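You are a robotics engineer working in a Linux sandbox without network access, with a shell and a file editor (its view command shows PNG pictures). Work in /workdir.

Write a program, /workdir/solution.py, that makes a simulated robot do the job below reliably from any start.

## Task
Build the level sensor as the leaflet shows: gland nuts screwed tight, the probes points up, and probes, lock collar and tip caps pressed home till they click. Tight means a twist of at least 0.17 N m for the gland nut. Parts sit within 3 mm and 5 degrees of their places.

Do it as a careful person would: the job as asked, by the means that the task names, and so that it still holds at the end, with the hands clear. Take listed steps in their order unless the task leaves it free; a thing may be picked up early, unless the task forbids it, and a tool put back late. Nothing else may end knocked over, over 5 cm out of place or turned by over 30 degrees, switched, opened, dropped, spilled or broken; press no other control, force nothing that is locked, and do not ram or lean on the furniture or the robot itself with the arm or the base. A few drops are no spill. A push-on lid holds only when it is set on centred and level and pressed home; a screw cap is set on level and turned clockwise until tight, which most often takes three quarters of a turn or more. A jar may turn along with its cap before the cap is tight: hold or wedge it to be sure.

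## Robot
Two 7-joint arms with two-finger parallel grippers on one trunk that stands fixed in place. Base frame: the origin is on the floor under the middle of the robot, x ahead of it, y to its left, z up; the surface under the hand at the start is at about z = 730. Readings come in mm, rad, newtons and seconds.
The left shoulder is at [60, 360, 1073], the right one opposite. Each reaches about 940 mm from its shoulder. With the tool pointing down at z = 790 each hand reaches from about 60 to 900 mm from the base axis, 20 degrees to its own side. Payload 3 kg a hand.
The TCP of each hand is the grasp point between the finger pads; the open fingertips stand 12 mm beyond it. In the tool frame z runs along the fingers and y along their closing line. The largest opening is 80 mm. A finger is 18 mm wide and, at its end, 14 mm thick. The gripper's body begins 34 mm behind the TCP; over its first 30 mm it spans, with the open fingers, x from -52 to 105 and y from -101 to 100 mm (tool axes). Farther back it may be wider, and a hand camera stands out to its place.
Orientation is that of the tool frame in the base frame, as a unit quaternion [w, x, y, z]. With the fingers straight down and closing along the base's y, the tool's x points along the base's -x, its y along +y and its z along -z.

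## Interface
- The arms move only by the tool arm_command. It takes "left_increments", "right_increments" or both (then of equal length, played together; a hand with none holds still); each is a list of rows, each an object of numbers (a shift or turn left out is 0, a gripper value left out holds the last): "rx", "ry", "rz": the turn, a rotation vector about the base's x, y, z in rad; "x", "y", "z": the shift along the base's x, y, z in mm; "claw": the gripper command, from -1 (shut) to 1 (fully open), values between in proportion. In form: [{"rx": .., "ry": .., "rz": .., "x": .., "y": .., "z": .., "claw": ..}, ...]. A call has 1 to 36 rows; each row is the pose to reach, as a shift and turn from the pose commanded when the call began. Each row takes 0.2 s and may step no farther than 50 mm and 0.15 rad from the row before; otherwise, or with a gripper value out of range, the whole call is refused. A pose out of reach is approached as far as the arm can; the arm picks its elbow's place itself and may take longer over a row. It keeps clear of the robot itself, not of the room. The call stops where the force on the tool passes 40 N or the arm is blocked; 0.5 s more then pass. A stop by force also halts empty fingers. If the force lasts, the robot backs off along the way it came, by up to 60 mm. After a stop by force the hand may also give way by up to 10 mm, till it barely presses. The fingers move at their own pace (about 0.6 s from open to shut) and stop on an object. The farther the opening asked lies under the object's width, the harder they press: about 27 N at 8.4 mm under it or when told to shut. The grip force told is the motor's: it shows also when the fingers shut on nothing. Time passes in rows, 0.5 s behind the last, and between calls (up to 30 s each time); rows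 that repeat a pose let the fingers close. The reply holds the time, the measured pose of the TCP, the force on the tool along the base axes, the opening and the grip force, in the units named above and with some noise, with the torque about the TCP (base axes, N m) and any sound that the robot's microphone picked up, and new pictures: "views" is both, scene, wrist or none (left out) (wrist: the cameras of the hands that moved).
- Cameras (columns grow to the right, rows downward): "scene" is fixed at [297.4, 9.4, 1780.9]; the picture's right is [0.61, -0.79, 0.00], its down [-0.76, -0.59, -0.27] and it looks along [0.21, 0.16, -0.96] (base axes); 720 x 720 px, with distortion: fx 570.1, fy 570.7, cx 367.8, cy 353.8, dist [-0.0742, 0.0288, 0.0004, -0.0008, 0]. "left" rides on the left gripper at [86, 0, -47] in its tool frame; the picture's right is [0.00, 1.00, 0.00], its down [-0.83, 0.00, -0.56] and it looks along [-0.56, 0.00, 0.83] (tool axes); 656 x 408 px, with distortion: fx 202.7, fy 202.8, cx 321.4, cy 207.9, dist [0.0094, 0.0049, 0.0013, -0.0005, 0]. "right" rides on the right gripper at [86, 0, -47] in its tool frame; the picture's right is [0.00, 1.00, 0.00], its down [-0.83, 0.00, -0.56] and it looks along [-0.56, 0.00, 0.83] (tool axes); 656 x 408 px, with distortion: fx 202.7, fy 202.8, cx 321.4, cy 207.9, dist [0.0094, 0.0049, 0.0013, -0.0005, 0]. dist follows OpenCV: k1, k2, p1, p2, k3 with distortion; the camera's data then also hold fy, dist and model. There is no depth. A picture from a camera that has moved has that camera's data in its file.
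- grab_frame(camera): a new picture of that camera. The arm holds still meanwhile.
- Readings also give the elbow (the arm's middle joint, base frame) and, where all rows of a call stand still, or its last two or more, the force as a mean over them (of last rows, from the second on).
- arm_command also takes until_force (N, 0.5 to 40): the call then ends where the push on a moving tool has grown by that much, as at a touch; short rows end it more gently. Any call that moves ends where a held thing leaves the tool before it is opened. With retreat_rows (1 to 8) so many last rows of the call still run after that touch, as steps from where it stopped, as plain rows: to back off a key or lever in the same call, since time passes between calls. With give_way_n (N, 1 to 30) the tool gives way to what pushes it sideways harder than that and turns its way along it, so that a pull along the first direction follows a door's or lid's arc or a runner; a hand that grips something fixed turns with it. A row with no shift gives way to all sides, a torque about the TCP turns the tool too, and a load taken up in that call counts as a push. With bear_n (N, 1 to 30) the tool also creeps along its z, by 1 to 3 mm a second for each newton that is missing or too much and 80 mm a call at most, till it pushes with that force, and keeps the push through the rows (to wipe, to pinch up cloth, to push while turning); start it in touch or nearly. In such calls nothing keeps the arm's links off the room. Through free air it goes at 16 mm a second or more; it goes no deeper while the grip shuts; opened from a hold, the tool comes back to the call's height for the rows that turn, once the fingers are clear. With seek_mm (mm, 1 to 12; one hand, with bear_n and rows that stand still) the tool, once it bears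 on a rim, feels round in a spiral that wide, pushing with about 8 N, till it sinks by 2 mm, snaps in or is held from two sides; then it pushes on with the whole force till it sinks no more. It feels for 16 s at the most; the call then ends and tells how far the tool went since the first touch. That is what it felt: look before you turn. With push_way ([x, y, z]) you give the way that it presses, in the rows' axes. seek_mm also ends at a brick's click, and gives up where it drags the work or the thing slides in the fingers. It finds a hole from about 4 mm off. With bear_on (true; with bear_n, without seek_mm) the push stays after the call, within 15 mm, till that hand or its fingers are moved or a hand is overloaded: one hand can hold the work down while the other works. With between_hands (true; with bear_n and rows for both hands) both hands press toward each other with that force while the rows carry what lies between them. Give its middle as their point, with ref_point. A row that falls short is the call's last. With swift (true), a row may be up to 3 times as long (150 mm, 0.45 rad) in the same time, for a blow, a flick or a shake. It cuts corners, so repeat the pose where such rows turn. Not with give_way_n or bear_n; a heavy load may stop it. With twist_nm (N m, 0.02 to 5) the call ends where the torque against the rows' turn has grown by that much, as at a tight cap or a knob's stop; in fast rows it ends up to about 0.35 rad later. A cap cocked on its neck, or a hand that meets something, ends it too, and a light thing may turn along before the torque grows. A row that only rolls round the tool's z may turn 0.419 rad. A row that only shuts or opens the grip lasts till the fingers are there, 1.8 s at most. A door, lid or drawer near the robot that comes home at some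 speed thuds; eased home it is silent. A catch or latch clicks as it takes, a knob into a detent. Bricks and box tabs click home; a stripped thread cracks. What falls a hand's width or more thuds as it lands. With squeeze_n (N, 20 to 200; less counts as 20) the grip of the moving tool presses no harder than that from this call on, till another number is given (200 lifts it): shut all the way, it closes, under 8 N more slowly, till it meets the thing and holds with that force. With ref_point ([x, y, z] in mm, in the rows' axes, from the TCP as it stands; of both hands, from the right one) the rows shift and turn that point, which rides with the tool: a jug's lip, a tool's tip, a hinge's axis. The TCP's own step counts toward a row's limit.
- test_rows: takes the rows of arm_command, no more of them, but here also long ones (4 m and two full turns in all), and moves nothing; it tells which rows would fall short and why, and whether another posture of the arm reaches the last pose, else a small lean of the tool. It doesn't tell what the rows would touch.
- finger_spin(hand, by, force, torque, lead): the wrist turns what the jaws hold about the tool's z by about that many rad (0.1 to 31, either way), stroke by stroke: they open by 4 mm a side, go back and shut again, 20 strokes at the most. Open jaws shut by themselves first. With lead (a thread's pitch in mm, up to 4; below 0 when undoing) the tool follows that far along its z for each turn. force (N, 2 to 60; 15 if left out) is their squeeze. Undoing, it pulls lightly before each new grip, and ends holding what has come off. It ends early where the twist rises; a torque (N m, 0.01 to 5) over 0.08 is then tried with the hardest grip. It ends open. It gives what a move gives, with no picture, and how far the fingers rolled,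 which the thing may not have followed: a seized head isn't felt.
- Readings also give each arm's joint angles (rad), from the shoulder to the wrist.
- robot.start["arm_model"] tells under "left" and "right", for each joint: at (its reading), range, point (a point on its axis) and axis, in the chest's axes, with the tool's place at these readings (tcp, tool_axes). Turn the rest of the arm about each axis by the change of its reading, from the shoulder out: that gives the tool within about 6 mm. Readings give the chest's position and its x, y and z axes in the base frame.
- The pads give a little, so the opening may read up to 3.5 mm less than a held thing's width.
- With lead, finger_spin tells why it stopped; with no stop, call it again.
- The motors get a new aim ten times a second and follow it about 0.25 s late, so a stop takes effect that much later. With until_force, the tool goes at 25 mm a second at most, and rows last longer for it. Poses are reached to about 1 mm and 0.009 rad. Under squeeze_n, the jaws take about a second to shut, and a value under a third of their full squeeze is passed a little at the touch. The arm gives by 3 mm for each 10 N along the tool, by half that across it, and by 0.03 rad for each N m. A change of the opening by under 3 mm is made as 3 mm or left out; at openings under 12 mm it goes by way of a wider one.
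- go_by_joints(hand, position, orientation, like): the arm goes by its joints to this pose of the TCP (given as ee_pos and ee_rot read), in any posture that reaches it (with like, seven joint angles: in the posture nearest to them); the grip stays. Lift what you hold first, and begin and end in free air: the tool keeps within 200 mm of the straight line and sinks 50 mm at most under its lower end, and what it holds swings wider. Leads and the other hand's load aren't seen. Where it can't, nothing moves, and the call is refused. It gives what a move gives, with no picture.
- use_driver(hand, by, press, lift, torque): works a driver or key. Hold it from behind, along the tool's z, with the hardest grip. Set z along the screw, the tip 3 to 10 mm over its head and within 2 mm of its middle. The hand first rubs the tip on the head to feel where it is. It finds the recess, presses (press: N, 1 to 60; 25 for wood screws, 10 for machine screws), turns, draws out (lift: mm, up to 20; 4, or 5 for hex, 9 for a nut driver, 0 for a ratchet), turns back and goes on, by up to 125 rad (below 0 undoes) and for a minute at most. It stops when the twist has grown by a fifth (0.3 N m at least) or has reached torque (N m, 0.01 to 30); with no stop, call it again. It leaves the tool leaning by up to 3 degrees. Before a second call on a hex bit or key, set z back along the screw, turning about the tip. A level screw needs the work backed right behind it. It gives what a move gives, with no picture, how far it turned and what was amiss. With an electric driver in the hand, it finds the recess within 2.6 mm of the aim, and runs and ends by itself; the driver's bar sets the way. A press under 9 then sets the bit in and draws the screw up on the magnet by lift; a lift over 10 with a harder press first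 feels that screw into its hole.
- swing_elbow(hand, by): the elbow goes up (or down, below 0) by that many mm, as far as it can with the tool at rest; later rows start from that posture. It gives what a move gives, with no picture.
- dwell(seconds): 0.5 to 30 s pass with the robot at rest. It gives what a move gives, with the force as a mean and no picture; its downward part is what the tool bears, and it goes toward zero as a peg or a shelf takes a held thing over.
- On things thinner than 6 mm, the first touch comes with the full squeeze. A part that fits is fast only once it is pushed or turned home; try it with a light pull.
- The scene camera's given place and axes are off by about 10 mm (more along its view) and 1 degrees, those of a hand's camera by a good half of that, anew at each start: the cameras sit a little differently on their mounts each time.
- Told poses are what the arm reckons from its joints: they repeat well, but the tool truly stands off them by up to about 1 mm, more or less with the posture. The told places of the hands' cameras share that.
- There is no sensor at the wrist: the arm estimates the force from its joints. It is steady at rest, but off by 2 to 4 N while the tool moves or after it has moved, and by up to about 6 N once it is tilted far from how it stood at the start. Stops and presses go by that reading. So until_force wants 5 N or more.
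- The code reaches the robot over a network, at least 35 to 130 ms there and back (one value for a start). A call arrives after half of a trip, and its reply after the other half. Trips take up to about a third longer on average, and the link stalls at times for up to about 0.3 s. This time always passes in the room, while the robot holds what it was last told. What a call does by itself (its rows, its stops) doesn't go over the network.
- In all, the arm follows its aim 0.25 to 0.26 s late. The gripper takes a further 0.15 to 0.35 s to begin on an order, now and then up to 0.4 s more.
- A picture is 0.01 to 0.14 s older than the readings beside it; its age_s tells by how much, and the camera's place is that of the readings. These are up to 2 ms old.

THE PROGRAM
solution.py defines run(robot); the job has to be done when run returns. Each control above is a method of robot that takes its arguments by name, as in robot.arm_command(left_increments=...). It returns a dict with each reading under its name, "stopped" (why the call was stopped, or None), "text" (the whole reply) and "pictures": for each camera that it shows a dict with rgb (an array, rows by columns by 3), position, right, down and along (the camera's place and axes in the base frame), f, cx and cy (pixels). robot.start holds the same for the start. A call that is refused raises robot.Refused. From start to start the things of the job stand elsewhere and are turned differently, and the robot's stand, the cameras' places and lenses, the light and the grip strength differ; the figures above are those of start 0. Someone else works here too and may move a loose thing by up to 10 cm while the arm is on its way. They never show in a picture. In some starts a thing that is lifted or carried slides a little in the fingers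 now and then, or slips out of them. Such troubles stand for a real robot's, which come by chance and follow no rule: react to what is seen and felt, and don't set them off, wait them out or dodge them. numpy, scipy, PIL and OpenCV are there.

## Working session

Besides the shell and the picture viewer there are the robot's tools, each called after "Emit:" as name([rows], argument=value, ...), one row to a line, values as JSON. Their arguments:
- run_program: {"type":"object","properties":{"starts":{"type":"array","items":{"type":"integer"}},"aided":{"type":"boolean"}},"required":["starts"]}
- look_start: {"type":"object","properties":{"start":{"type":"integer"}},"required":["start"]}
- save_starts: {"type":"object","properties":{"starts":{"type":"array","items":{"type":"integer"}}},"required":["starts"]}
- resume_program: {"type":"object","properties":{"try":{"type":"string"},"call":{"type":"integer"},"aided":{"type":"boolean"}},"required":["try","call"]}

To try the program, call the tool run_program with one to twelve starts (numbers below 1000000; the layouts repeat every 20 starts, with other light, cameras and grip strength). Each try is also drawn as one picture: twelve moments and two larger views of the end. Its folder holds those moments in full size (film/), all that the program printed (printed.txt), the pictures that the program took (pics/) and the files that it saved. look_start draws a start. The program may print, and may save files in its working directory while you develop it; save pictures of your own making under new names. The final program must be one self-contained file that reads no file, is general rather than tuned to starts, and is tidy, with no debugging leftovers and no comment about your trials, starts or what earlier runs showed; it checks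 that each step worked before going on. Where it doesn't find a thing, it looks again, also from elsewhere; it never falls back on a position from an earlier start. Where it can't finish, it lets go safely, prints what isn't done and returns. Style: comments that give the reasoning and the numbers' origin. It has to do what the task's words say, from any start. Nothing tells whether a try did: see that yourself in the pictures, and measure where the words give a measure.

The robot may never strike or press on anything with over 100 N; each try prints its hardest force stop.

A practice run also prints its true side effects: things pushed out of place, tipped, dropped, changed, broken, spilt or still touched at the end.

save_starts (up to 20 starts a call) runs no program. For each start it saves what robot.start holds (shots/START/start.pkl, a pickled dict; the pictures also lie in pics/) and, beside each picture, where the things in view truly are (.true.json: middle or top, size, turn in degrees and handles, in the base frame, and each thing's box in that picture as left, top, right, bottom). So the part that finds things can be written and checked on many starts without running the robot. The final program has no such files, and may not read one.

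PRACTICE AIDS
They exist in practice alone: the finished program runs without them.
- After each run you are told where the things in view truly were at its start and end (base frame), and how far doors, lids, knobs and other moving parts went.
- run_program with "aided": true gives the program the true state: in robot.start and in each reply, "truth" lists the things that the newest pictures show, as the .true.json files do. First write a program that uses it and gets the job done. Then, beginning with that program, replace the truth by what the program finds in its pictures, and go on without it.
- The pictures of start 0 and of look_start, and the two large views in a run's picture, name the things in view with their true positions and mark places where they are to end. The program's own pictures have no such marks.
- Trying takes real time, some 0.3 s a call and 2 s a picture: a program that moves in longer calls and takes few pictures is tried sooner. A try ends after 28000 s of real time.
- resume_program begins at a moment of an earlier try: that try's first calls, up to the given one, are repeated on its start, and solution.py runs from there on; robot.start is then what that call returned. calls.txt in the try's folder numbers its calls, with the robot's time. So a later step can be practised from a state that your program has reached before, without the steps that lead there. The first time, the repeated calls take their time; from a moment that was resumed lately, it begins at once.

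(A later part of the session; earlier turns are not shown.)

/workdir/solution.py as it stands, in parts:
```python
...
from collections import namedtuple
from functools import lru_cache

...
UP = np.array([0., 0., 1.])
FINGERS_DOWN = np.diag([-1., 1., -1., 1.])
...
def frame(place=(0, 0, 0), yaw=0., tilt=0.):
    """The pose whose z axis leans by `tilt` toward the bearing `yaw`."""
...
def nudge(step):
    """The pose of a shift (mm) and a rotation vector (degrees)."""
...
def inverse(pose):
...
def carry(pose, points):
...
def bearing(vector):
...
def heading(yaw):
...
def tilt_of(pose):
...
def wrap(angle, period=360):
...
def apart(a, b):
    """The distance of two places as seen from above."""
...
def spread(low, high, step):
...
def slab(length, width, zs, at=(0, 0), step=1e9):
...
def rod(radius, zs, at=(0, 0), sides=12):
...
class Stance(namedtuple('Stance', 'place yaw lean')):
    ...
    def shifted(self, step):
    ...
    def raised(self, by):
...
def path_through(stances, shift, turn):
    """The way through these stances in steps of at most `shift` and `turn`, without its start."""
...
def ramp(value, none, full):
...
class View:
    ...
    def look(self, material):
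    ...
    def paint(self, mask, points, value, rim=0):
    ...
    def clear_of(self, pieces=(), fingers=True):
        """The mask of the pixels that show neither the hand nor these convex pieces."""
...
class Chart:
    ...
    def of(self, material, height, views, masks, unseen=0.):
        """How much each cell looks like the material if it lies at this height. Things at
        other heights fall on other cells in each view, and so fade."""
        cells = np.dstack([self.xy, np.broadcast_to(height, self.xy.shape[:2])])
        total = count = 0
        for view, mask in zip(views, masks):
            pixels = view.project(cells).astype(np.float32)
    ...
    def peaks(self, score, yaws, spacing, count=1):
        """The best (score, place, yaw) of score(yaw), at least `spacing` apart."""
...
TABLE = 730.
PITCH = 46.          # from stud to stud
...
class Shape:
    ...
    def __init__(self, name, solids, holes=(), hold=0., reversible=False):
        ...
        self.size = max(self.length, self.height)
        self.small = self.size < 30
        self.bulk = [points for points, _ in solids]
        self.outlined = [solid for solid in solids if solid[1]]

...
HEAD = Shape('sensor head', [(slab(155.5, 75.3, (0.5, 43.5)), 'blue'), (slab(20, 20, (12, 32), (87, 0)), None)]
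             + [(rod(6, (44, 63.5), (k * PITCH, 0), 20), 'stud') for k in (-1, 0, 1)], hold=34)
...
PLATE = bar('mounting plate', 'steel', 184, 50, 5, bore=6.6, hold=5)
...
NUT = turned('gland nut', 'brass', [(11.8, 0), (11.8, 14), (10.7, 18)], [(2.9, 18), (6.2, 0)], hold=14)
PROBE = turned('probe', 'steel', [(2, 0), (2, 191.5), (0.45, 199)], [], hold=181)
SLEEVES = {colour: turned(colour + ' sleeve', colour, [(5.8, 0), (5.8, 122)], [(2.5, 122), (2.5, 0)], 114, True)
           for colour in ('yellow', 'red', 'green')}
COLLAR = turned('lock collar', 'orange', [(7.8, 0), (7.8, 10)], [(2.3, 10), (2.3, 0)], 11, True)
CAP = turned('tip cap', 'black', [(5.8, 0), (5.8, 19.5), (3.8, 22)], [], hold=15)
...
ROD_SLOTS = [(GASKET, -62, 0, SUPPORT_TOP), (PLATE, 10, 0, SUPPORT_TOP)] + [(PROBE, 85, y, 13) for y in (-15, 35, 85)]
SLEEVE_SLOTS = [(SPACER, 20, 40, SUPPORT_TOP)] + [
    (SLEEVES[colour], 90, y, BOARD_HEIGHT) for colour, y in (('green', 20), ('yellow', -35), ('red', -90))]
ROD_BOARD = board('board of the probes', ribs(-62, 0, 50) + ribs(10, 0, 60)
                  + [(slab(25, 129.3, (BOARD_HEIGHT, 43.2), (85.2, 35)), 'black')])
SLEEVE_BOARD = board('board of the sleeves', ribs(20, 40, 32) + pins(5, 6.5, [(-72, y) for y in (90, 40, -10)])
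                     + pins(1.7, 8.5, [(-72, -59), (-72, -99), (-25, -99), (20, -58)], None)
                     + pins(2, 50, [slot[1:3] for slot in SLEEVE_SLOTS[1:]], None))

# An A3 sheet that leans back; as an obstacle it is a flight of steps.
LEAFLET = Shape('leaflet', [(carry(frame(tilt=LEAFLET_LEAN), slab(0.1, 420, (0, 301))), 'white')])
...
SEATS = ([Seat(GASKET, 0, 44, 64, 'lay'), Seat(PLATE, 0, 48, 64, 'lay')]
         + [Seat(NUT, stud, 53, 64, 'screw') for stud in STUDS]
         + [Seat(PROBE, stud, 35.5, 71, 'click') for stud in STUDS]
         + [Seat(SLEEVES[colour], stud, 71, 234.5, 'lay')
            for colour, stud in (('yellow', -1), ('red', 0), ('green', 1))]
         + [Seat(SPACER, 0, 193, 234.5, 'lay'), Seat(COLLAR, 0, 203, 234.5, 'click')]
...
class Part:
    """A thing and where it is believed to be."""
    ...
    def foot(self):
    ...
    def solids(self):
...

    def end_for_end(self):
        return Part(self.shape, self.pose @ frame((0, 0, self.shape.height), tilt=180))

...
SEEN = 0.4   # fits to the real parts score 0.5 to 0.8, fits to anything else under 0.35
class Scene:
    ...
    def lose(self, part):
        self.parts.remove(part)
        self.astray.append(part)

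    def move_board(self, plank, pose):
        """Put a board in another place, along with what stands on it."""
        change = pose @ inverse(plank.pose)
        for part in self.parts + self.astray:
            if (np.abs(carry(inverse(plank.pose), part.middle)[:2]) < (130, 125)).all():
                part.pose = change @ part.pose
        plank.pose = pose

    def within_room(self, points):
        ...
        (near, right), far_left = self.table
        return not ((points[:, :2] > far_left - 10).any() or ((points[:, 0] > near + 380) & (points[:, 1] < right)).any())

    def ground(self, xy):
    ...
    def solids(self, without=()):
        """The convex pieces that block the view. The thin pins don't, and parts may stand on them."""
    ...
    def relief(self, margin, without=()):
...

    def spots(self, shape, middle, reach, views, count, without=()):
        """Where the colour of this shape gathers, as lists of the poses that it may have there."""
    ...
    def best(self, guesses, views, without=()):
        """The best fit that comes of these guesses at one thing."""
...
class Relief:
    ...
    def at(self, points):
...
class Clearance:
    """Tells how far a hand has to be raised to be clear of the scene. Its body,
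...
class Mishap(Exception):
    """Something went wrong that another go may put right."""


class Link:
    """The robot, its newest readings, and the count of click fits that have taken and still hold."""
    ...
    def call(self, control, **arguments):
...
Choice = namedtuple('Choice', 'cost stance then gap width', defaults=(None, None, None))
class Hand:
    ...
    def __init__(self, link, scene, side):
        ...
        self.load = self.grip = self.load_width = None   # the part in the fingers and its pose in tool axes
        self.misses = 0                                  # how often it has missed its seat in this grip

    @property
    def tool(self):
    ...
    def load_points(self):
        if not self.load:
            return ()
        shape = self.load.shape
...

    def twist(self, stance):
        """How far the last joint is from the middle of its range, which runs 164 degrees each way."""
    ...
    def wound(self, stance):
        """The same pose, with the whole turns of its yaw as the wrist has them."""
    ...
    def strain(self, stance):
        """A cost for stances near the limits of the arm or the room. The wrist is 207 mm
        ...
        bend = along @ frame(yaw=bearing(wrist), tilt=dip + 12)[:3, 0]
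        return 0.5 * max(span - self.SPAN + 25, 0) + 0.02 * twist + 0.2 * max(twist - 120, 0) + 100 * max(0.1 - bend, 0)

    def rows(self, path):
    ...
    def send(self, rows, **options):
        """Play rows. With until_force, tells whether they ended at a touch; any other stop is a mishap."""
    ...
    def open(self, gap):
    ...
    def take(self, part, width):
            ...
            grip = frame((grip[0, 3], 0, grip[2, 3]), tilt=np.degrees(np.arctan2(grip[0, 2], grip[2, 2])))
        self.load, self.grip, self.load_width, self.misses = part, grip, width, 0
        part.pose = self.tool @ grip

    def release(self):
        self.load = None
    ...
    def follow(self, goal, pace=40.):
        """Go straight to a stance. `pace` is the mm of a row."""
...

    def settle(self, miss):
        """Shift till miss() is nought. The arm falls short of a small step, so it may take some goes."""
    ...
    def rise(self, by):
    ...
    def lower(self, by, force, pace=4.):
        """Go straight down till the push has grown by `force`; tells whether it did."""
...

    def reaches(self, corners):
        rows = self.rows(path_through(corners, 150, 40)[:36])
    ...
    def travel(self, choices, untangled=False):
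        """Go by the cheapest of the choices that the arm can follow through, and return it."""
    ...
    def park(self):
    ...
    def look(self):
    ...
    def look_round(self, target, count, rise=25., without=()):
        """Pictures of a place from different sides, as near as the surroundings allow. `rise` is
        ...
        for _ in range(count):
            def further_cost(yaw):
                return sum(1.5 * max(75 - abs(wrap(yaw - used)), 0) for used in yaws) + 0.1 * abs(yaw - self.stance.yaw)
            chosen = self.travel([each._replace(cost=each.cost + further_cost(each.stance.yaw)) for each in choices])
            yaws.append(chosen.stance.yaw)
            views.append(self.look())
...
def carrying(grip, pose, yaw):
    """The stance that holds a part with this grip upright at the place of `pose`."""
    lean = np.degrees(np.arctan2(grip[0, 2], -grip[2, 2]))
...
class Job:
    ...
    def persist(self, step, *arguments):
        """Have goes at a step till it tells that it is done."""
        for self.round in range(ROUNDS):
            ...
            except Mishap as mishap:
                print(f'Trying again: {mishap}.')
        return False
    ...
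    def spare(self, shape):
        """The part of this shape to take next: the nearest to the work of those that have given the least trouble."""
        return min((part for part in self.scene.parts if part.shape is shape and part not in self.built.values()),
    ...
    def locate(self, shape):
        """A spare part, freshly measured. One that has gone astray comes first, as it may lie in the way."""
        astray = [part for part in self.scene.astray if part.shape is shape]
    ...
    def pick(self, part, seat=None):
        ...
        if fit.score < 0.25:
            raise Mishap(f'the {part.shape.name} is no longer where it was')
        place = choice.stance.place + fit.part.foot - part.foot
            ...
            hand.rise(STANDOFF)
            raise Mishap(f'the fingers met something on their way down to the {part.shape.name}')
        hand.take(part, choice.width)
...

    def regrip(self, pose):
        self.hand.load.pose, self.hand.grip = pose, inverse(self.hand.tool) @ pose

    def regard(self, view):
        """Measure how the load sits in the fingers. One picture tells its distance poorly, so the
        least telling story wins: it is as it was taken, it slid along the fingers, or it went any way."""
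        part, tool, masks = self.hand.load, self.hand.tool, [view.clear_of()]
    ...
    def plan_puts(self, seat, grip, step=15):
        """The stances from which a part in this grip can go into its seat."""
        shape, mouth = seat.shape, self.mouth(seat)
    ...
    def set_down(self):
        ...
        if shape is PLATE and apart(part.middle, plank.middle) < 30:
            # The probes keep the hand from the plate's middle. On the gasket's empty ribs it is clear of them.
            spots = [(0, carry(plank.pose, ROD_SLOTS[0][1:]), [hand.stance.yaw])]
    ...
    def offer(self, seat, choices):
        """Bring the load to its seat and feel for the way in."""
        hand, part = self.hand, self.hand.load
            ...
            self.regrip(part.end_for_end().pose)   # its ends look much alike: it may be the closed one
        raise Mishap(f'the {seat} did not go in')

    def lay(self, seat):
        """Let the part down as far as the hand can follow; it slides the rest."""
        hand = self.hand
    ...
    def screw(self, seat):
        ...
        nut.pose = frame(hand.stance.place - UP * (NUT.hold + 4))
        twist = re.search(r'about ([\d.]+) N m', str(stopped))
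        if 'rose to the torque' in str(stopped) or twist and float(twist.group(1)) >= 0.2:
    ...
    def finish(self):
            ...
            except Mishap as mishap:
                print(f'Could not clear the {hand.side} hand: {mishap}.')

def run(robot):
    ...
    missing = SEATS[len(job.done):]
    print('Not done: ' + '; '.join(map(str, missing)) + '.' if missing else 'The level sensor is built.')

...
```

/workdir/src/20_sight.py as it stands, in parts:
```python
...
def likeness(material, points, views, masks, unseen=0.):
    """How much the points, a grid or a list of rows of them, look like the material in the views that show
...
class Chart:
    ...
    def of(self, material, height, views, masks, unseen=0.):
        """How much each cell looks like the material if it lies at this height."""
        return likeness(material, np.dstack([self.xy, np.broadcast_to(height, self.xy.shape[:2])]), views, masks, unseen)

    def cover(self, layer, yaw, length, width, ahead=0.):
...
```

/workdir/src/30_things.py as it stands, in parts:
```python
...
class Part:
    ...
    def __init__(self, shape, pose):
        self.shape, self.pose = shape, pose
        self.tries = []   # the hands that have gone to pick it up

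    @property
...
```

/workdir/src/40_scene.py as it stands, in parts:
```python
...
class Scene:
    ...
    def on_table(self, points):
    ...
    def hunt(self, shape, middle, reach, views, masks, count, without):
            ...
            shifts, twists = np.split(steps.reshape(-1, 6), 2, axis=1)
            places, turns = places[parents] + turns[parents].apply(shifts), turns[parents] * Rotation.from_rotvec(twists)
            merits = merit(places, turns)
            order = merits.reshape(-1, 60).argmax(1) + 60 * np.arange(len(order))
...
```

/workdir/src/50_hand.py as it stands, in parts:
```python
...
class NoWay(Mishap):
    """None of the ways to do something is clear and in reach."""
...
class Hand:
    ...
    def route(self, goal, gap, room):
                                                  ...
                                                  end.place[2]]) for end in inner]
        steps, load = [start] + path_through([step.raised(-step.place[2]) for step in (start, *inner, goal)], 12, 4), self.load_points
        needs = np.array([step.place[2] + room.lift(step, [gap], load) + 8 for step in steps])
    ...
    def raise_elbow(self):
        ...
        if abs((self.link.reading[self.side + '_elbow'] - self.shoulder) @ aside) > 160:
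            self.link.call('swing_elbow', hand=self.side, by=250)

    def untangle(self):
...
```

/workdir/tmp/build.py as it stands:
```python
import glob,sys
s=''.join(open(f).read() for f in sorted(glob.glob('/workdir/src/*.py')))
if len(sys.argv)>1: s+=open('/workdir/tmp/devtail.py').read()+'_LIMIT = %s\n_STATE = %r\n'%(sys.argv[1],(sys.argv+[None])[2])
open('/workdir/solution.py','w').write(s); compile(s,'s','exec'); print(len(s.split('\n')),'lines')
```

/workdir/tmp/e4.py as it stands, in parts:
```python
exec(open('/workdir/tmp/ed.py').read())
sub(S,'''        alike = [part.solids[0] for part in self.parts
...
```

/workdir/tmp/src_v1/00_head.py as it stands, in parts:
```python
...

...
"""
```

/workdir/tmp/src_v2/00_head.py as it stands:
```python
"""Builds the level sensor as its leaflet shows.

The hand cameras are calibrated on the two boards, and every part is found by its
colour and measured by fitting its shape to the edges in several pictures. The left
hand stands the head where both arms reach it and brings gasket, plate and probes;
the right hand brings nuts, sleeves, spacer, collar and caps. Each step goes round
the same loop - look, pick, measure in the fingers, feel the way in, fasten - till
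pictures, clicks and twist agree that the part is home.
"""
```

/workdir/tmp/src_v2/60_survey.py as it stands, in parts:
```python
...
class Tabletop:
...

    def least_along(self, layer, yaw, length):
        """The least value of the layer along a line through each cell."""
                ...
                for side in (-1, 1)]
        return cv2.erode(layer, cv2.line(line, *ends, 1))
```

```bash
cd /workdir; cat tmp/dev.py; cat tmp/ed.py; cat tmp/lg.sh; ls runs
```

```text
import glob,json,pickle,sys,time
from PIL import Image
import os
for _f in sorted(glob.glob('/workdir/src/*.py')): exec(compile(open(_f).read(),_f,'exec'))
np.set_printoptions(suppress=True,precision=2,linewidth=170)
DIRS=sorted(glob.glob('/workdir/runs/011_*'))
def toolof(r,h):
    q=r[h+'_ee_rot']; return pose_of(r[h+'_ee_pos'],Rotation.from_quat([*q[1:],q[0]]).as_matrix())
def load(f,lens,h):
    d=pickle.load(open(f,'rb')); return View(d[0],lens,toolof(d[1],h),d[1][h+'_finger_gap'])
def lensof(f): return Lens(pickle.load(open(f,'rb'))[0])
def draw(v,pieces,size=400,pad=10,img=None,box=None):
    allp=np.vstack(pieces);lo=np.maximum(allp.min(0)-pad,0).astype(int);hi=np.minimum(allp.max(0)+pad,[655,407]).astype(int)
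    if box is not None: lo,hi=np.array(box[:2]),np.array(box[2:])
    if (hi<=lo+2).any(): return np.zeros((10,10,3),np.uint8)
    sc=size/max(hi-lo); src=v.rgb if img is None else img
    if src.ndim==2: src=np.dstack([src*255.]*3)
    im=cv2.resize(src[lo[1]:hi[1],lo[0]:hi[0]].astype(np.float32),None,fx=sc,fy=sc,interpolation=cv2.INTER_CUBIC).clip(0,255).astype(np.uint8)
    for p in pieces:
        h=cv2.convexHull((((np.clip(p,-2000,2000)-lo+.5)*sc-.5)*16).astype(np.int32));cv2.polylines(im,[h],True,(255,0,255),1,cv2.LINE_AA,4)
    return np.ascontiguousarray(im[::-1,::-1])
def label(im,t): cv2.putText(im,str(t),(2,11),0,.4,(0,255,255),1); return im
def sheet(ims,cols,f='a.png'):
    ims=[np.dstack([(i*255).clip(0,255).astype(np.uint8)]*3) if i.ndim==2 else i for i in ims]
    H=max(i.shape[0] for i in ims);W=max(i.shape[1] for i in ims)
    ims=[np.pad(i,((0,H-i.shape[0]),(0,W-i.shape[1]),(0,0))) for i in ims]
    while len(ims)%cols: ims.append(np.zeros_like(ims[0]))
    Image.fromarray(np.vstack([np.hstack(ims[i:i+cols]) for i in range(0,len(ims),cols)])).save('/workdir/tmp/'+f)
def truth(d,n): return [t for t in json.load(open(d+'/truth.json')) if n in t['name']]
SHAPES={s.name:s for s in (HEAD,GASKET,PLATE,SPACER,NUT,PROBE,COLLAR,CAP,LEAFLET,ROD_BOARD,SLEEVE_BOARD,*SLEEVES.values())}
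def lv(run,n):
    d=pickle.load(open(glob.glob('/workdir/runs/%s*'%run)[0]+'/v%03d.pkl'%n,'rb'))
    if d['picture']['rgb'].ndim<3: d['picture']['rgb']=cv2.imdecode(d['picture']['rgb'],1)
    L=Lens(d['picture']); L.gain=d['gain']; L.mount=d['mount']; v=View(d['picture'],L,d['tool'],d['gap']); v.d=d
    sc=Scene(); ps=[Part(SHAPES[n],p) for n,p in d['parts']]; sc.boards,sc.parts=ps[:2],ps[2:]; v.scene=sc
    v.load=d['load'] and min((p for p in sc.parts if p.shape.name==d['load'][0]),key=lambda p:np.abs(p.pose-d['load'][1]).sum())
    return v
def ov(v,parts,size=400,pad=12,img=None,box=None):
    return draw(v,[v.project(carry(p.pose,pts)) for p in parts for pts,_ in p.outlines_from(v)],size,pad,img,box)
def raw(v,parts,size=400,pad=12,img=None):
    allp=np.vstack([v.project(s) for p in parts for s in p.solids]);lo=np.maximum(allp.min(0)-pad,0).astype(int);hi=np.minimum(allp.max(0)+pad,[655,407]).astype(int)
    return draw(v,[np.array([[-99,-99],[-98,-99],[-99,-98.]])],size,pad,img,(*lo,*hi))
def named(v,n): return [p for p in v.scene.parts if n in p.shape.name]
def tru(v,n): return [t for t in v.d['truth'] if n in t['name']]
class FakeRobot:
    class Refused(Exception): pass
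    def __init__(s): s.start=pickle.load(open('/workdir/shots/0/start.pkl','rb'))
    def test_rows(s,**k): return {'text':''}
def fakejob(v):
    j=Job(FakeRobot()); j.scene.boards,j.scene.parts=v.scene.boards,v.scene.parts; j.head=named(v,'head')[0]; j.hand=j.hands[v.d['side']=='right']; j.hand.margin=12
    j.rooms=[Clearance(j.scene,m) for m in (1.5,4)]; return j
def sub(p,old,new,n=1):
    s=open(p).read(); assert s.count(old)>=1,(p,old); open(p,'w').write(s.replace(old,new) if n==0 else s.replace(old,new,n))
def between(p,a,b,new):
    s=open(p).read(); i=s.index(a); j=s.index(b,i); open(p,'w').write(s[:i]+new+s[j:])
G,I,T,S,H,V,J=['/workdir/src/%s.py'%n for n in ('10_geometry','20_sight','30_things','40_scene','50_hand','60_survey','70_job')]
D='/workdir/tmp/devtail.py'
#!/bin/bash
# lg.sh run pattern nlines
grep -m1 -A${3:-40} -- "$2" runs/$1*/log.txt | cut -c1-${4:-190}
002_start1
003_start0
004_start0
005_start0
006_start0
007_start0
008_start0
009_start0
010_start0
011_start21
011_start22
011_start24
011_start27
011_start28
011_start29
011_start30
011_start31
011_start32
011_start34
011_start37
011_start38
012_start0
012_start21
012_start28
012_start37
013_start0
013_start21
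013_start22
013_start24
013_start27
013_start28
013_start34
013_start37
014_start0
015_start23
015_start25
015_start26
015_start27
016_start23
016_start24
016_start25
016_start29
016_start30
016_start31
016_start32
016_start33
016_start35
016_start36
016_start38
016_start39
```

View /workdir/start0/pics/000_scene.png

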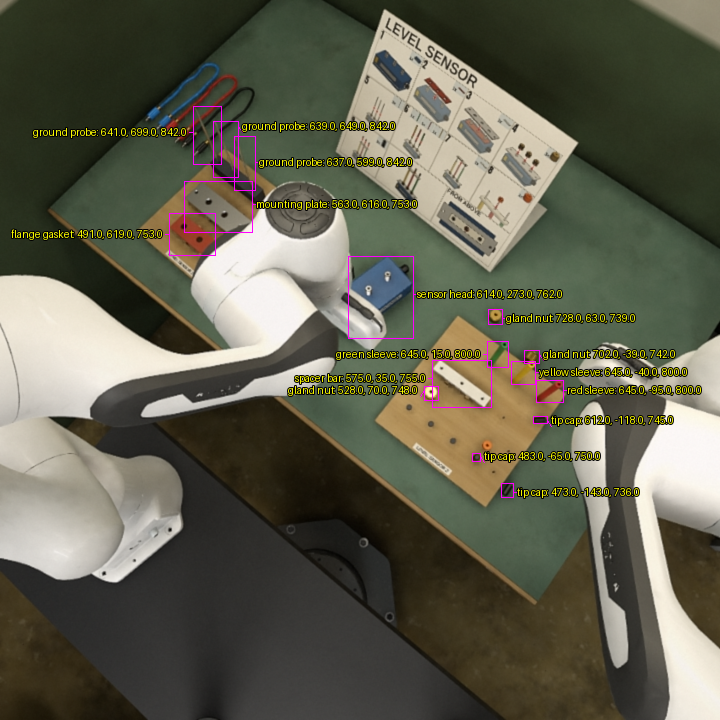

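```bash
cd /workdir; ls runs/016_start31 | head -20; grep -v 'fit(track)\|  look\|track True' runs/016_start31/log.txt | cut -c1-170 | sed -n 1,140p
```

```text
calls.txt
film
film.png
log.txt
pics
printed.txt
solution.py
state00.pkl
state01.pkl
state02.pkl
state03.pkl
state04.pkl
state05.pkl
state06.pkl
state07.pkl
state08.pkl
state09.pkl
state10.pkl
state11.pkl
state12.pkl
   4.6 #6     fit(find_leaflet) 0.44 leaflet d [5.7 3.2 0. ]
  18.9 #20   best 0.74 gland nut [ 694.9 -160.6  743. ] t27 err [-0.1  0.4 -1. ] truetilt 31
  18.9 #20   best 0.59 gland nut [445.7 -33.7 748. ] t0 err [-0.3  0.3  0. ] truetilt 0
  18.9 #20   best 0.65 gland nut [505.9  -6.5 748. ] t0 err [-0.1  0.5  0. ] truetilt 0
  18.9 #20   best 0.60 gland nut [ 694.8 -159.9  742.3] t72 err [-0.2  1.1 -1.7] truetilt 31
  18.9 #20   best 0.38 gland nut [506.7  -7.5 750.8] t90 err [ 0.7 -0.5  2.8] truetilt 0
  18.9 #20   best 0.52 gland nut [ 695.  -161.5  741.8] t90 err [-0.  -0.5 -2.2] truetilt 31
  18.9 #20   best 0.13 gland nut [ 351.4 -262.3  746.4] t42 err [ -94.6 -228.3   -1.6] truetilt 0
  18.9 #20   best 0.78 lock collar [ 575.1 -162.6  744. ] t0 
  18.9 #20   best 0.85 tip cap [ 535.5 -152.4  744.8] t90 err [ 0.5  0.6 -0.2] truetilt 88
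  18.9 #20   best 0.73 tip cap [ 622.6 -252.1  735.8] t90 err [ 0.6 -0.1 -0.2] truetilt 88
  18.9 #20   best 0.73 tip cap [ 383.9 -175.8  735.8] t90 err [-0.1  0.2 -0.2] truetilt 90
  18.9 #20   best 0.14 tip cap [ 334.9 -346.4  736.2] t31 err [ -49.1 -170.4    0.2] truetilt 90
  18.9 #20   best 0.23 tip cap [ 342.8 -341.   734.7] t116 err [ -41.2 -165.    -1.3] truetilt 90
  18.9 #20   best 0.11 tip cap [342.  -51.5 735.8] t90 err [-42.  124.5  -0.2] truetilt 90
  18.9 #20   best 0.02 tip cap [326.2 -36.1 741. ] t0 err [-57.8 139.9   5. ] truetilt 90
  48.3 #37     fit(find_leaflet) 0.69 leaflet d [9.8 4.1 0. ]
  48.3 #37   best 0.64 sensor head [631.3 168.6 752.1] t1 err [-7.7  6.6 -9.9] truetilt 0
  48.3 #37   best 0.09 sensor head [592.8 199.2 752.2] t5 err [-46.2  37.2  -9.8] truetilt 0
  48.3 #37   best 0.10 sensor head [668.5 147.3 752.6] t12 err [ 29.5 -14.7  -9.4] truetilt 0
  48.3 #37 SURVEY [array([-4.8, -3.4, -6.3, -0.4,  0. , -0.9]), array([-0.1,  2.4, 11.6, -0.1,  0.1, -0.5])] 
     leaflet [813.8 188.1 861.7] t0 
     gland nut [ 694.9 -160.6  743. ] t27 
     gland nut [505.9  -6.5 748. ] t0 
     gland nut [445.7 -33.7 748. ] t0 
     lock collar [ 575.1 -162.6  744. ] t0 
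     tip cap [ 535.5 -152.4  744.8] t90 
     tip cap [ 622.6 -252.1  735.8] t90 
     tip cap [ 383.9 -175.8  735.8] t90 
     sensor head [631.  168.2 751.5] t0
  48.3 #37 == site 0
  57.9 #44   pick
  61.1 #48     fit(pick) 0.63 sensor head d [ 0.2 -0.4  0. ]
  67.6 #53   take sensor head [632.  168.6 751.5] t0 gap 75.9 stance [631.8 168.5 768.2] -38 0 grip [-0.3  0.1 38.2]
  70.6 #57     arm_command 7 [460.6, 165.2, 768.6] [-0.5, -1.4, -12.1] 75.9 stopped in row 7 (left hand): the force on the tool passed its limit at 40 N (the readings are
  73.8 #58   release [460.2 164.7 768.6] -0 0
  73.8 #58 == site 1
  79.2 #65 == gasket round 0
  85.2 #71   best 0.88 gasket [492.9 515.6 752.8] t1 err [-0.1  0.6 -0.2] truetilt 0
  85.2 #71   pick
  90.1 #75     fit(pick) 0.78 gasket d [ 0.3 -0.8  0. ]
  96.6 #80   take gasket [493.8 514.7 752.8] t0 gap 39.5 stance [493.8 515.2 759.3] -90 0 grip [-0.5  0.   8.5]
  96.6 #80   offer
 101.4 #84   regard steady 0.70 z 0.76 free 0.77 dfoot [-0.1  0.3 -0. ] dlean 0.2 err [ 0.9  0.5 -0.1] truetilt 1
 109.5 #90   lay
 109.5 #91     arm_command 9 [459.4, 165.3, 786.4] [1.2, 0.5, 3.2] 39.5 stopped in row 3 (left hand): TOUCH  
 112.3 #92   release [459.4 165.3 786.4] 0 0
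 112.3 #92 == gasket round 1
 118.7 #100   found_in (array([-1.1, -0.5,  0. ]), 't1.6', 'err [-0.5  0.3  0. ] truetilt 0') clicks 0
 118.7 #100 DONE gasket
 118.7 #100 == mounting plate round 0
 128.5 #108   best 0.82 mounting plate [564.8 515.5 753.3] t0 err [-0.2  0.5  0.3] truetilt 0
 128.5 #108   pick
 135.5 #114     fit(pick) 0.57 mounting plate d [-0.1 -0.5  0. ]
 142.0 #119   take mounting plate [564.8 515.  753.3] t0 gap 50.0 stance [564.9 456.4 759.4] -90 -0 grip [58.6  0.   8.6]
 142.0 #119   set_down
 149.6 #124     arm_command 6 [493.7, 456.9, 759.5] [-1.1, 0.2, -1.9] 50.0 stopped in row 10 (left hand): TOUCH  
 154.0 #125   release [492.5 457.5 759.5] -90 -0
 154.0 #125 == mounting plate round 1
 154.0 #125   found_in None clicks 0
 162.1 #133   best 0.83 mounting plate [493.5 516.5 752.9] t1 err [ 0.5  0.5 -0.1] truetilt 0
 162.1 #133   pick
 167.3 #137     fit(pick) 0.70 mounting plate d [-0.3  0.   0. ]
 173.8 #142   take mounting plate [493.  516.5 752.9] t0 gap 50.0 stance [493.  517.1 760. ] 90 -0 grip [0.6 0.  9.6]
 173.8 #142   offer
 178.7 #146   regard steady 0.59 z 0.63 free 0.64 dfoot [ 0.3  0.6 -0. ] dlean 0.1 err [-0.   0.3 -1.2] truetilt 0
 186.8 #152   lay
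 189.2 #154   release [461.8 165.2 786.3] 0 0
 189.2 #154 == mounting plate round 2
 195.6 #162   found_in (array([ 0.4, -0.2, -0.4]), 't0.6', 'err [-0.1  0.6  0.1] truetilt 0') clicks 0
 195.6 #162 DONE mounting plate
 195.6 #162 == gland nut at the cable gland round 0
 215.6 #180   best 0.69 gland nut [506.1  -6.8 748. ] t0 err [0.1 0.2 0. ] truetilt 0
 215.6 #180   pick
 223.6 #184     fit(pick) 0.73 gland nut d [0.2 0.1 0. ]
 229.6 #189   take gland nut [506.4  -6.8 748. ] t0 gap 23.1 stance [506.4  -6.8 757. ] 50 -0 grip [-0.  0. 18.]
 229.6 #189   offer
 233.3 #193   regard steady 0.74 z 0.65 free 0.88 dfoot [-0.8  0.1  0. ] dlean 0.0 err [0.2 1.2 0.4] truetilt 0
 238.6 #199     arm_command 6 [506.7, 165.0, 807.0] [0.6, 0.3, 0.7] 23.1 stopped in row 5 (right hand): TOUCH  
 240.4 #199   screw
 242.5 #201   release [507.  165.5 805.2] 90 -0
 246.6 #206     finger_spin  [506.1, 164.5, 803.2] [1.6, 2.2, -0.9] 37.4 None  18.675
 310.8 #207     finger_spin  [506.1, 164.9, 801.9] [1.7, 1.4, -0.1] 36.8 the twist at the wrist rose to the torque asked for  6.807
 356.9 #207 == gland nut at the cable gland round 1
 364.1 #215   found_in (array([-0.2,  0.4, -0.2]), 't0.3', 'err [ 0.   0.2 -0.2] truetilt 0') clicks 0
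 364.1 #215 DONE gland nut at the cable gland
 364.1 #215 == gland nut in the middle round 0
 373.9 #225   best 0.68 gland nut [446.1 -33.7 748. ] t0 err [0.1 0.3 0. ] truetilt 0
 373.9 #225   pick
 379.0 #229     fit(pick) 0.76 gland nut d [0.4 0.4 0. ]
 385.0 #234   take gland nut [446.2 -33.3 748. ] t0 gap 23.1 stance [446.2 -33.4 757.3] 80 0 grip [-0.1  0.  18.3]
 385.0 #234   offer
 388.4 #238   regard steady 0.67 z 0.69 free 0.84 dfoot [ 0.   0.2 -0. ] dlean -0.0 err [ 0.4  0.6 -0.2] truetilt 0
 393.7 #244     arm_command 6 [460.3, 165.5, 807.4] [3.6, 2.2, 0.5] 23.1 stopped in row 5 (right hand): TOUCH  
 395.5 #244   screw
 397.6 #246   release [460.6 165.3 806. ] 59 0
 401.5 #251     finger_spin  [459.4, 164.8, 803.1] [1.3, 0.5, -1.0] 37.4 None  18.151
 465.1 #252     finger_spin  [459.3, 164.7, 802.3] [1.3, 1.6, -0.8] 36.8 None  10.455
 524.9 #253     finger_spin  [459.2, 164.5, 803.1] [1.1, 0.1, 0.8] 36.0 the twist at the wrist rose to the torque asked for  10.577
 592.4 #253 == gland nut in the middle round 1
 599.3 #261   found_in (array([-0.5,  0.4, -0.1]), 't0.7', 'err [ 0.3 -0.1 -0.1] truetilt 0') clicks 0
 599.3 #261 DONE gland nut in the middle
 599.3 #261 == gland nut on the outer stud round 0
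 616.8 #274   best 0.75 gland nut [ 694.6 -160.9  744.1] t30 err [-0.4  0.1  0.1] truetilt 31
 616.8 #274   pick
 622.5 #279     fit(pick) 0.46 gland nut d [0.6 0.2 0. ]
 628.4 #284   take gland nut [ 695.2 -160.8  744.1] t30 gap 22.8 stance [ 698.3 -160.9  751. ] 178 -20 grip [-2.2  0.  16.4]
 628.4 #284   offer
 636.0 #289   regard steady 0.63 z 0.54 free 0.73 dfoot [-0.5 -0.2  0. ] dlean 0.0 err [0.4 0.5 1. ] truetilt 2
 641.0 #293   screw
 641.0 #294     arm_command 5 [412.5, 165.4, 806.3] [2.6, 2.2, -1.4] 22.8 stopped in row 2 (right hand): TOUCH  
 643.4 #295   release [412.4 165.3 806.3] 135 10
 651.9 #304     finger_spin  [412.6, 165.3, 803.3] [1.5, 0.0, -2.1] 37.4 None  18.675
 716.5 #305     finger_spin  [412.4, 165.6, 803.5] [2.2, -0.3, -0.7] 37.1 None  15.708
 786.8 #306     finger_spin  [412.0, 166.9, 804.5] [1.9, -0.7, -0.7] 36.8 None  12.27
 863.0 #307     finger_spin  [411.1, 166.6, 804.9] [0.6, -1.0, -0.4] 36.0 None  17.104
 938.4 #308     finger_spin  [410.8, 167.1, 805.7] [2.1, -0.1, -1.7] 35.7 the twist at the wrist rose to the torque asked for  12.881
1015.4 #308 == gland nut on the outer stud round 1
1022.0 #316   found_in (array([ 0.3,  0.6, -0.4]), 't0.2', 'err [-0.2  0.7 -0.4] truetilt 0') clicks 0
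1022.0 #316 DONE gland nut on the outer stud
1022.0 #316 == probe at the cable gland round 0
1046.5 #336   best 0.74 probe [640.  500.4 842.5] t0 err [-0.   0.4  0.5] truetilt 0
1046.5 #336   pick
1054.2 #342     fit(pick) 0.73 probe d [ 0.1 -0.1  0. ]
1060.0 #347   take probe [640.2 500.6 842.5] t0 gap 3.5 stance [640.4 500.5 927.8] -30 0 grip [  0.    0.  184.8]
1060.0 #347   offer
1064.5 #351   regard steady 0.88 z 0.94 free 0.93 dfoot [-0.6  0.3 -0. ] dlean 0.2 err [-0.1 -0.1  0.3] truetilt 0
1071.8 #357   click
1073.2 #359     arm_command 18 [502.7, 165.6, 950.6] [-0.3, -0.9, 17.8] 3.5 None snap 
1078.5 #361   release [501.6 165.8 950.5] -91 0
1078.5 #361 == probe at the cable gland round 1
1085.7 #369   found_in (array([ 0.6, -0.3, -0.6]), 't0.3', 'err [ 0.7  0.8 -0.6] truetilt 0') clicks 1
1085.7 #369 DONE probe at the cable gland
1085.7 #369 == probe in the middle round 0
1096.4 #379   best 0.68 probe [639.2 550.7 842.5] t0 err [-0.8  0.7  0.5] truetilt 0
1096.4 #379   pick
1104.5 #385     fit(pick) 0.74 probe d [0.4 0.  0. ]
1110.5 #390   take probe [639.3 550.1 842.5] t0 gap 3.5 stance [639.9 549.6 928.1] -30 0 grip [  1.1   0.  185.1]
1110.5 #390   offer
1115.2 #394   regard steady 0.90 z 0.94 free 0.95 dfoot [-0.8  0.3  0. ] dlean 0.3 err [ 0.4  0.2 -0. ] truetilt 0
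```

```bash
cd /workdir; cp -r src tmp/src_v3a; cat > tmp/e1.py <<'EOF'
exec(open('/workdir/tmp/ed.py').read())
# ---- things
sub(T,"""        self.small = self.size < 30
""","""        self.small = self.size < 30
        self.waist = body[body[:, 0] > self.length / 2 - 0.1, 2].max()   # up to here it has its full width
""")
sub(T,"[], hold=181)","[], hold=176)")
sub(T,"[(2.3, 10), (2.3, 0)], 11, True)","[(2.3, 10), (2.3, 0)], 10, True)")
sub(T,"""        self.tries = []   # the hands that have gone to pick it up
""","""        self.failed = []      # the hands with which a go at it has failed
        self.sought = False   # whether it has been looked for since it went astray
""")
sub(T,"""    def end_for_end(self):
""","""    def contains(self, point, margin=0.):
        sides = np.array([self.shape.length, self.shape.width, self.shape.height])
        return (np.abs((point - self.middle) @ self.pose[:3, :3]) < sides / 2 + margin).all()

    def end_for_end(self):
""")
sub(T,"""        self.bulk = [points""","""        self.skin = slab(self.length, self.width, (0, self.height), step=6)
        self.bulk = [points""")
# ---- scene
sub(S,"""        self.astray.append(part)

""","""        self.astray.append(part)
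        part.sought = False

    def regain(self, part, pose):
        self.astray = [other for other in self.astray if other is not part]
        self.parts = [other for other in self.parts if other is not part] + [part]
        part.pose = pose

""")
sub(S,"""        return not ((points[:, :2] > far_left - 10).any() or ((points[:, 0] > near + 380) & (points[:, 1] < right)).any())
""","""        in_rack = (points[:, 0] > near + 380) & (points[:, 1] < right)
        return not ((points[:, :2] > far_left - 10).any() or in_rack.any())
""")
sub(S,"""    def spots(self, shape, middle""","""    def slots(self, plank):
        \"\"\"The parts as they stand on a board before anything has been taken from it.\"\"\"
        return [Part(shape, plank.pose @ frame(place, 90)) for shape, *place in SLOTS[plank.shape]]

    def discover(self, shape, middle, reach, views, count):
        \"\"\"Up to `count` things of this shape that the scene doesn't hold yet.\"\"\"
        spots = self.spots(shape, middle, reach, views, 2 * count + 1)
        spots += [[part] for plank in self.boards for part in self.slots(plank)
                  if part.shape is shape and apart(part.middle, middle) < reach]
        found, ground = [], self.ground()
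        for part, score in sorted((self.best(guesses, views) for guesses in spots), key=lambda fit: -fit.score):
            known = any(other.contains(part.middle, 5 * (other.shape is shape))
                        for other in self.parts + found if other.shape is not LEAFLET)
            if score > SEEN and not known and self.on_table(part.middle) and part.middle[2] > ground.at(part.middle) - 2:
                found.append(part)
        return found[:count]

    def spots(self, shape, middle""")
sub(S,"""            places, turns = places[parents] + turns[parents].apply(shifts), turns[parents] * Rotation.from_rotvec(twists)
""","""            places = places[parents] + turns[parents].apply(shifts)
            turns = turns[parents] * Rotation.from_rotvec(twists)
""")
sub(T,"""# An A3 sheet""","""SLOTS = {ROD_BOARD: ROD_SLOTS, SLEEVE_BOARD: SLEEVE_SLOTS}

# An A3 sheet""")
sub(T,"""SLEEVE_SLOTS[1:]], None))

SLOTS""","""SLEEVE_SLOTS[1:]], None))
SLOTS""")
sub(I,"""        return likeness(material, np.dstack([self.xy, np.broadcast_to(height, self.xy.shape[:2])]), views, masks, unseen)
""","""        cells = np.dstack([self.xy, np.broadcast_to(height, self.xy.shape[:2])])
        return likeness(material, cells, views, masks, unseen)
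""")
# ---- hand
sub(H,'''may put right."""
''','''may put right."""

    weight = 1   # how many goes it counts for
''')
sub(H,'''class Link:''','''class NotFound(Mishap):
    """A thing is nowhere on the table."""

    weight = 6


class Link:''')
sub(H,"""        self.misses = 0                                  # how often it has missed its seat in this grip
""","""        self.offers = 0                                  # how often it has been brought to its seat in this grip
""")
sub(H,"self.load_width, self.misses =","self.load_width, self.offers =")
between(H,"        if not self.load:\n            return ()","    def twist","""        return carry(self.grip, self.load.shape.skin) if self.load else ()

""")
sub(H,"""        return 0.5 * max(span - self.SPAN + 25, 0) + 0.02 * twist + 0.2 * max(twist - 120, 0) + 100 * max(0.1 - bend, 0)
""","""        return (0.5 * max(span - self.SPAN + 25, 0) + 0.02 * twist + 0.2 * max(twist - 120, 0)
                + 100 * max(0.1 - bend, 0))
""")
between(H,"        steps, load = [start] +","    def reaches","""        corners = [end.raised(-end.place[2]) for end in (start, *inner, goal)]
        steps, load = [corners[0], *path_through(corners, 12, 4)], self.load_points
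        needs = np.array([room.lift(step, [gap], load) + 8 for step in steps])
        needs[0] = room.lift(steps[0], [self.gap, (self.gap + gap) / 2, gap], load) + 8
        ends = np.maximum([start.place[2], goal.place[2]], needs[[0, -1]])
        if self.load:
            needs[[0, -1]] = ends
            needs = np.maximum(needs, [TABLE + 32 - carry(step.pose, load)[:, 2].min() for step in steps])
            away = np.abs(np.subtract.outer(*[np.arange(len(steps))] * 2))
            heights = (needs - 18 * np.maximum(away - 2, 0)).max(1)   # it climbs steeply, and is up two steps early
        else:
            heights = np.linspace(*np.maximum(ends, needs.max()), len(steps))
        return [step.raised(height) for step, height in zip(steps, heights)]

""")
sub(H,"""            self.link.call('swing_elbow', hand=self.side, by=250)
""","""            with suppress(Mishap):
                self.link.call('swing_elbow', hand=self.side, by=250)
""")
sub(G,"from functools","from contextlib import suppress\nfrom functools")
sub(H,"""        blocking = XX""" if 0 else """            def further_cost(yaw):
                return sum(1.5 * max(75 - abs(wrap(yaw - used)), 0) for used in yaws) + 0.1 * abs(yaw - self.stance.yaw)
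""","""            def further_cost(yaw):
                alike = sum(max(75 - abs(wrap(yaw - used)), 0) for used in yaws)
                return 1.5 * alike + 0.1 * abs(yaw - self.stance.yaw)
""")
EOF
python tmp/e1.py
cat >> src/60_survey.py <<'EOF'

class Crew:
    """Both hands with their cameras. It finds things, and keeps the scene up to date."""

    def __init__(self, robot):
        self.link, self.scene = Link(robot), Scene()
        self.hands = self.left, self.right = [Hand(self.link, self.scene, side) for side in ('left', 'right')]
        self.hand = self.left   # only one hand is over the table at a time
        self.tabletop = None
        self.overlooks = 0

    def turn_to(self, hand):
        self.hand = hand
        (self.right if hand is self.left else self.left).park()
        return hand

    def hand_for(self, place):
        """The nearer hand; the right one takes a wider share, as the boards stand left of the middle."""
        return self.right if apart(place, self.right.shoulder) < apart(place, self.left.shoulder) + 90 else self.left

    @property
    def elsewhere(self):
        """A shift that makes each new search look from other places."""
        return 50 * heading(100 * self.overlooks) * (self.overlooks > 1)

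    def overlook(self):
        """A picture from each hand, high over its half of the table."""
        self.overlooks, views = self.overlooks + 1, []
        for hand, y in sorted(zip(self.hands, (420, -130)), key=lambda pair: pair[0] is not self.hand):
            hand.travel([Choice(0, Stance(self.elsewhere + (400, y, 1110), 0), gap=Hand.WIDE)])
            views.append(hand.look())
        return views

    def survey(self):
        """Calibrate the cameras and take stock. Returns the sensor head."""
        scene = self.scene
        scene.boards, scene.parts, scene.astray = [], [], []
        overviews = self.overlook()
        for view in overviews:
            balance_white(view)
        scene.boards = find_boards(overviews)
        scene.parts = [find_leaflet(scene, overviews)]

        views = overviews[:]
        for hand, plank in zip((self.right, self.left), scene.boards[::-1]):
            scene.parts += scene.slots(plank)
            close = self.turn_to(hand).look_round(plank.middle, 4, 160 + 15 * self.overlooks, scene.parts + [plank])
            scene.move_board(plank, calibrate(plank, close))
            hand.margin = 12.
            views += close
            for shape, count in ((NUT, 3), (COLLAR, 1), (CAP, 3)) if plank.shape is SLEEVE_BOARD else ():
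                found = scene.discover(shape, plank.middle, 240, close, count)
                scene.parts += found
                scene.astray += [Part(shape, plank.pose) for _ in range(count - len(found))]
        scene.parts[0] = find_leaflet(scene, overviews)
        for head in scene.discover(HEAD, (scene.boards[0].middle + scene.boards[1].middle) / 2, 400, views, 1):
            scene.parts.append(head)
            self.tabletop = Tabletop(scene, views, head)
            scene.table = self.tabletop.corners
            return head
        raise Mishap('the sensor head is not in sight')

    def check_boards(self):
        """The boards are loose, too."""
        views = self.overlook()
        for plank, rough in zip(self.scene.boards, find_boards(views)):
            fit = self.scene.fit(rough, views, (8, 8, 0, 0, 0, 3), [view.clear_of() for view in views],
                                 reaches=(8, 4, 2, 2))
            if fit.score > SEEN and np.abs(fit.part.solids[0] - plank.solids[0]).max() > 5:
                self.scene.move_board(plank, fit.part.pose)

    def search(self, part, everywhere):
        """Look for a part that has gone astray round the place where it was last, and then, if
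        asked, all over the table. Tells whether it was found."""
        scene, shape, last = self.scene, part.shape, part.pose
        self.check_boards()
        (front, right), (_, left) = scene.table
        grid = itertools.product((front + 120, front + 360), spread(right + 130, left - 130, 250))
        further = sorted(grid, key=lambda place: apart(place, part.middle)) if everywhere else []
        for place in [part.middle[:2], *further]:
            place = np.array([*place, TABLE + 10]) + self.elsewhere * everywhere
            try:
                views = self.turn_to(self.hand_for(place)).look_round(place, 4, 140 + shape.size / 2, best_slant=18)
            except NoWay:
                continue
            for found in scene.discover(shape, place, 160 + shape.size / 2, views, 2):
                scene.regain(part, found.pose)
                if self.examine(part):
                    return True
                part.pose = last
        part.sought = True
        return False

    def examine(self, part):
        """Measure from close by how a part lies. Tells whether it is there; if not, it counts as astray."""
        shape, scene, hand = part.shape, self.scene, self.turn_to(self.hand_for(part.middle))
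        top = part.middle + UP * part.stands_tall * (shape.height / 2 - 40)
        extent = np.ptp(part.solids[0][:, :2], axis=0).max()
        views = hand.look_round(top, 3 if shape.round else 2, 25 + 30 * part.stands_tall + extent / 3, [part])
        guesses = [part] + sum(scene.spots(shape, part.middle, 30, views, 1, [part]) if shape.small else [], [])
        fit = scene.best(guesses, views, [part])
        if fit.score < SEEN or apart(fit.part.middle, part.middle) > 35:
            scene.lose(part)
            return False
        part.pose = fit.part.pose
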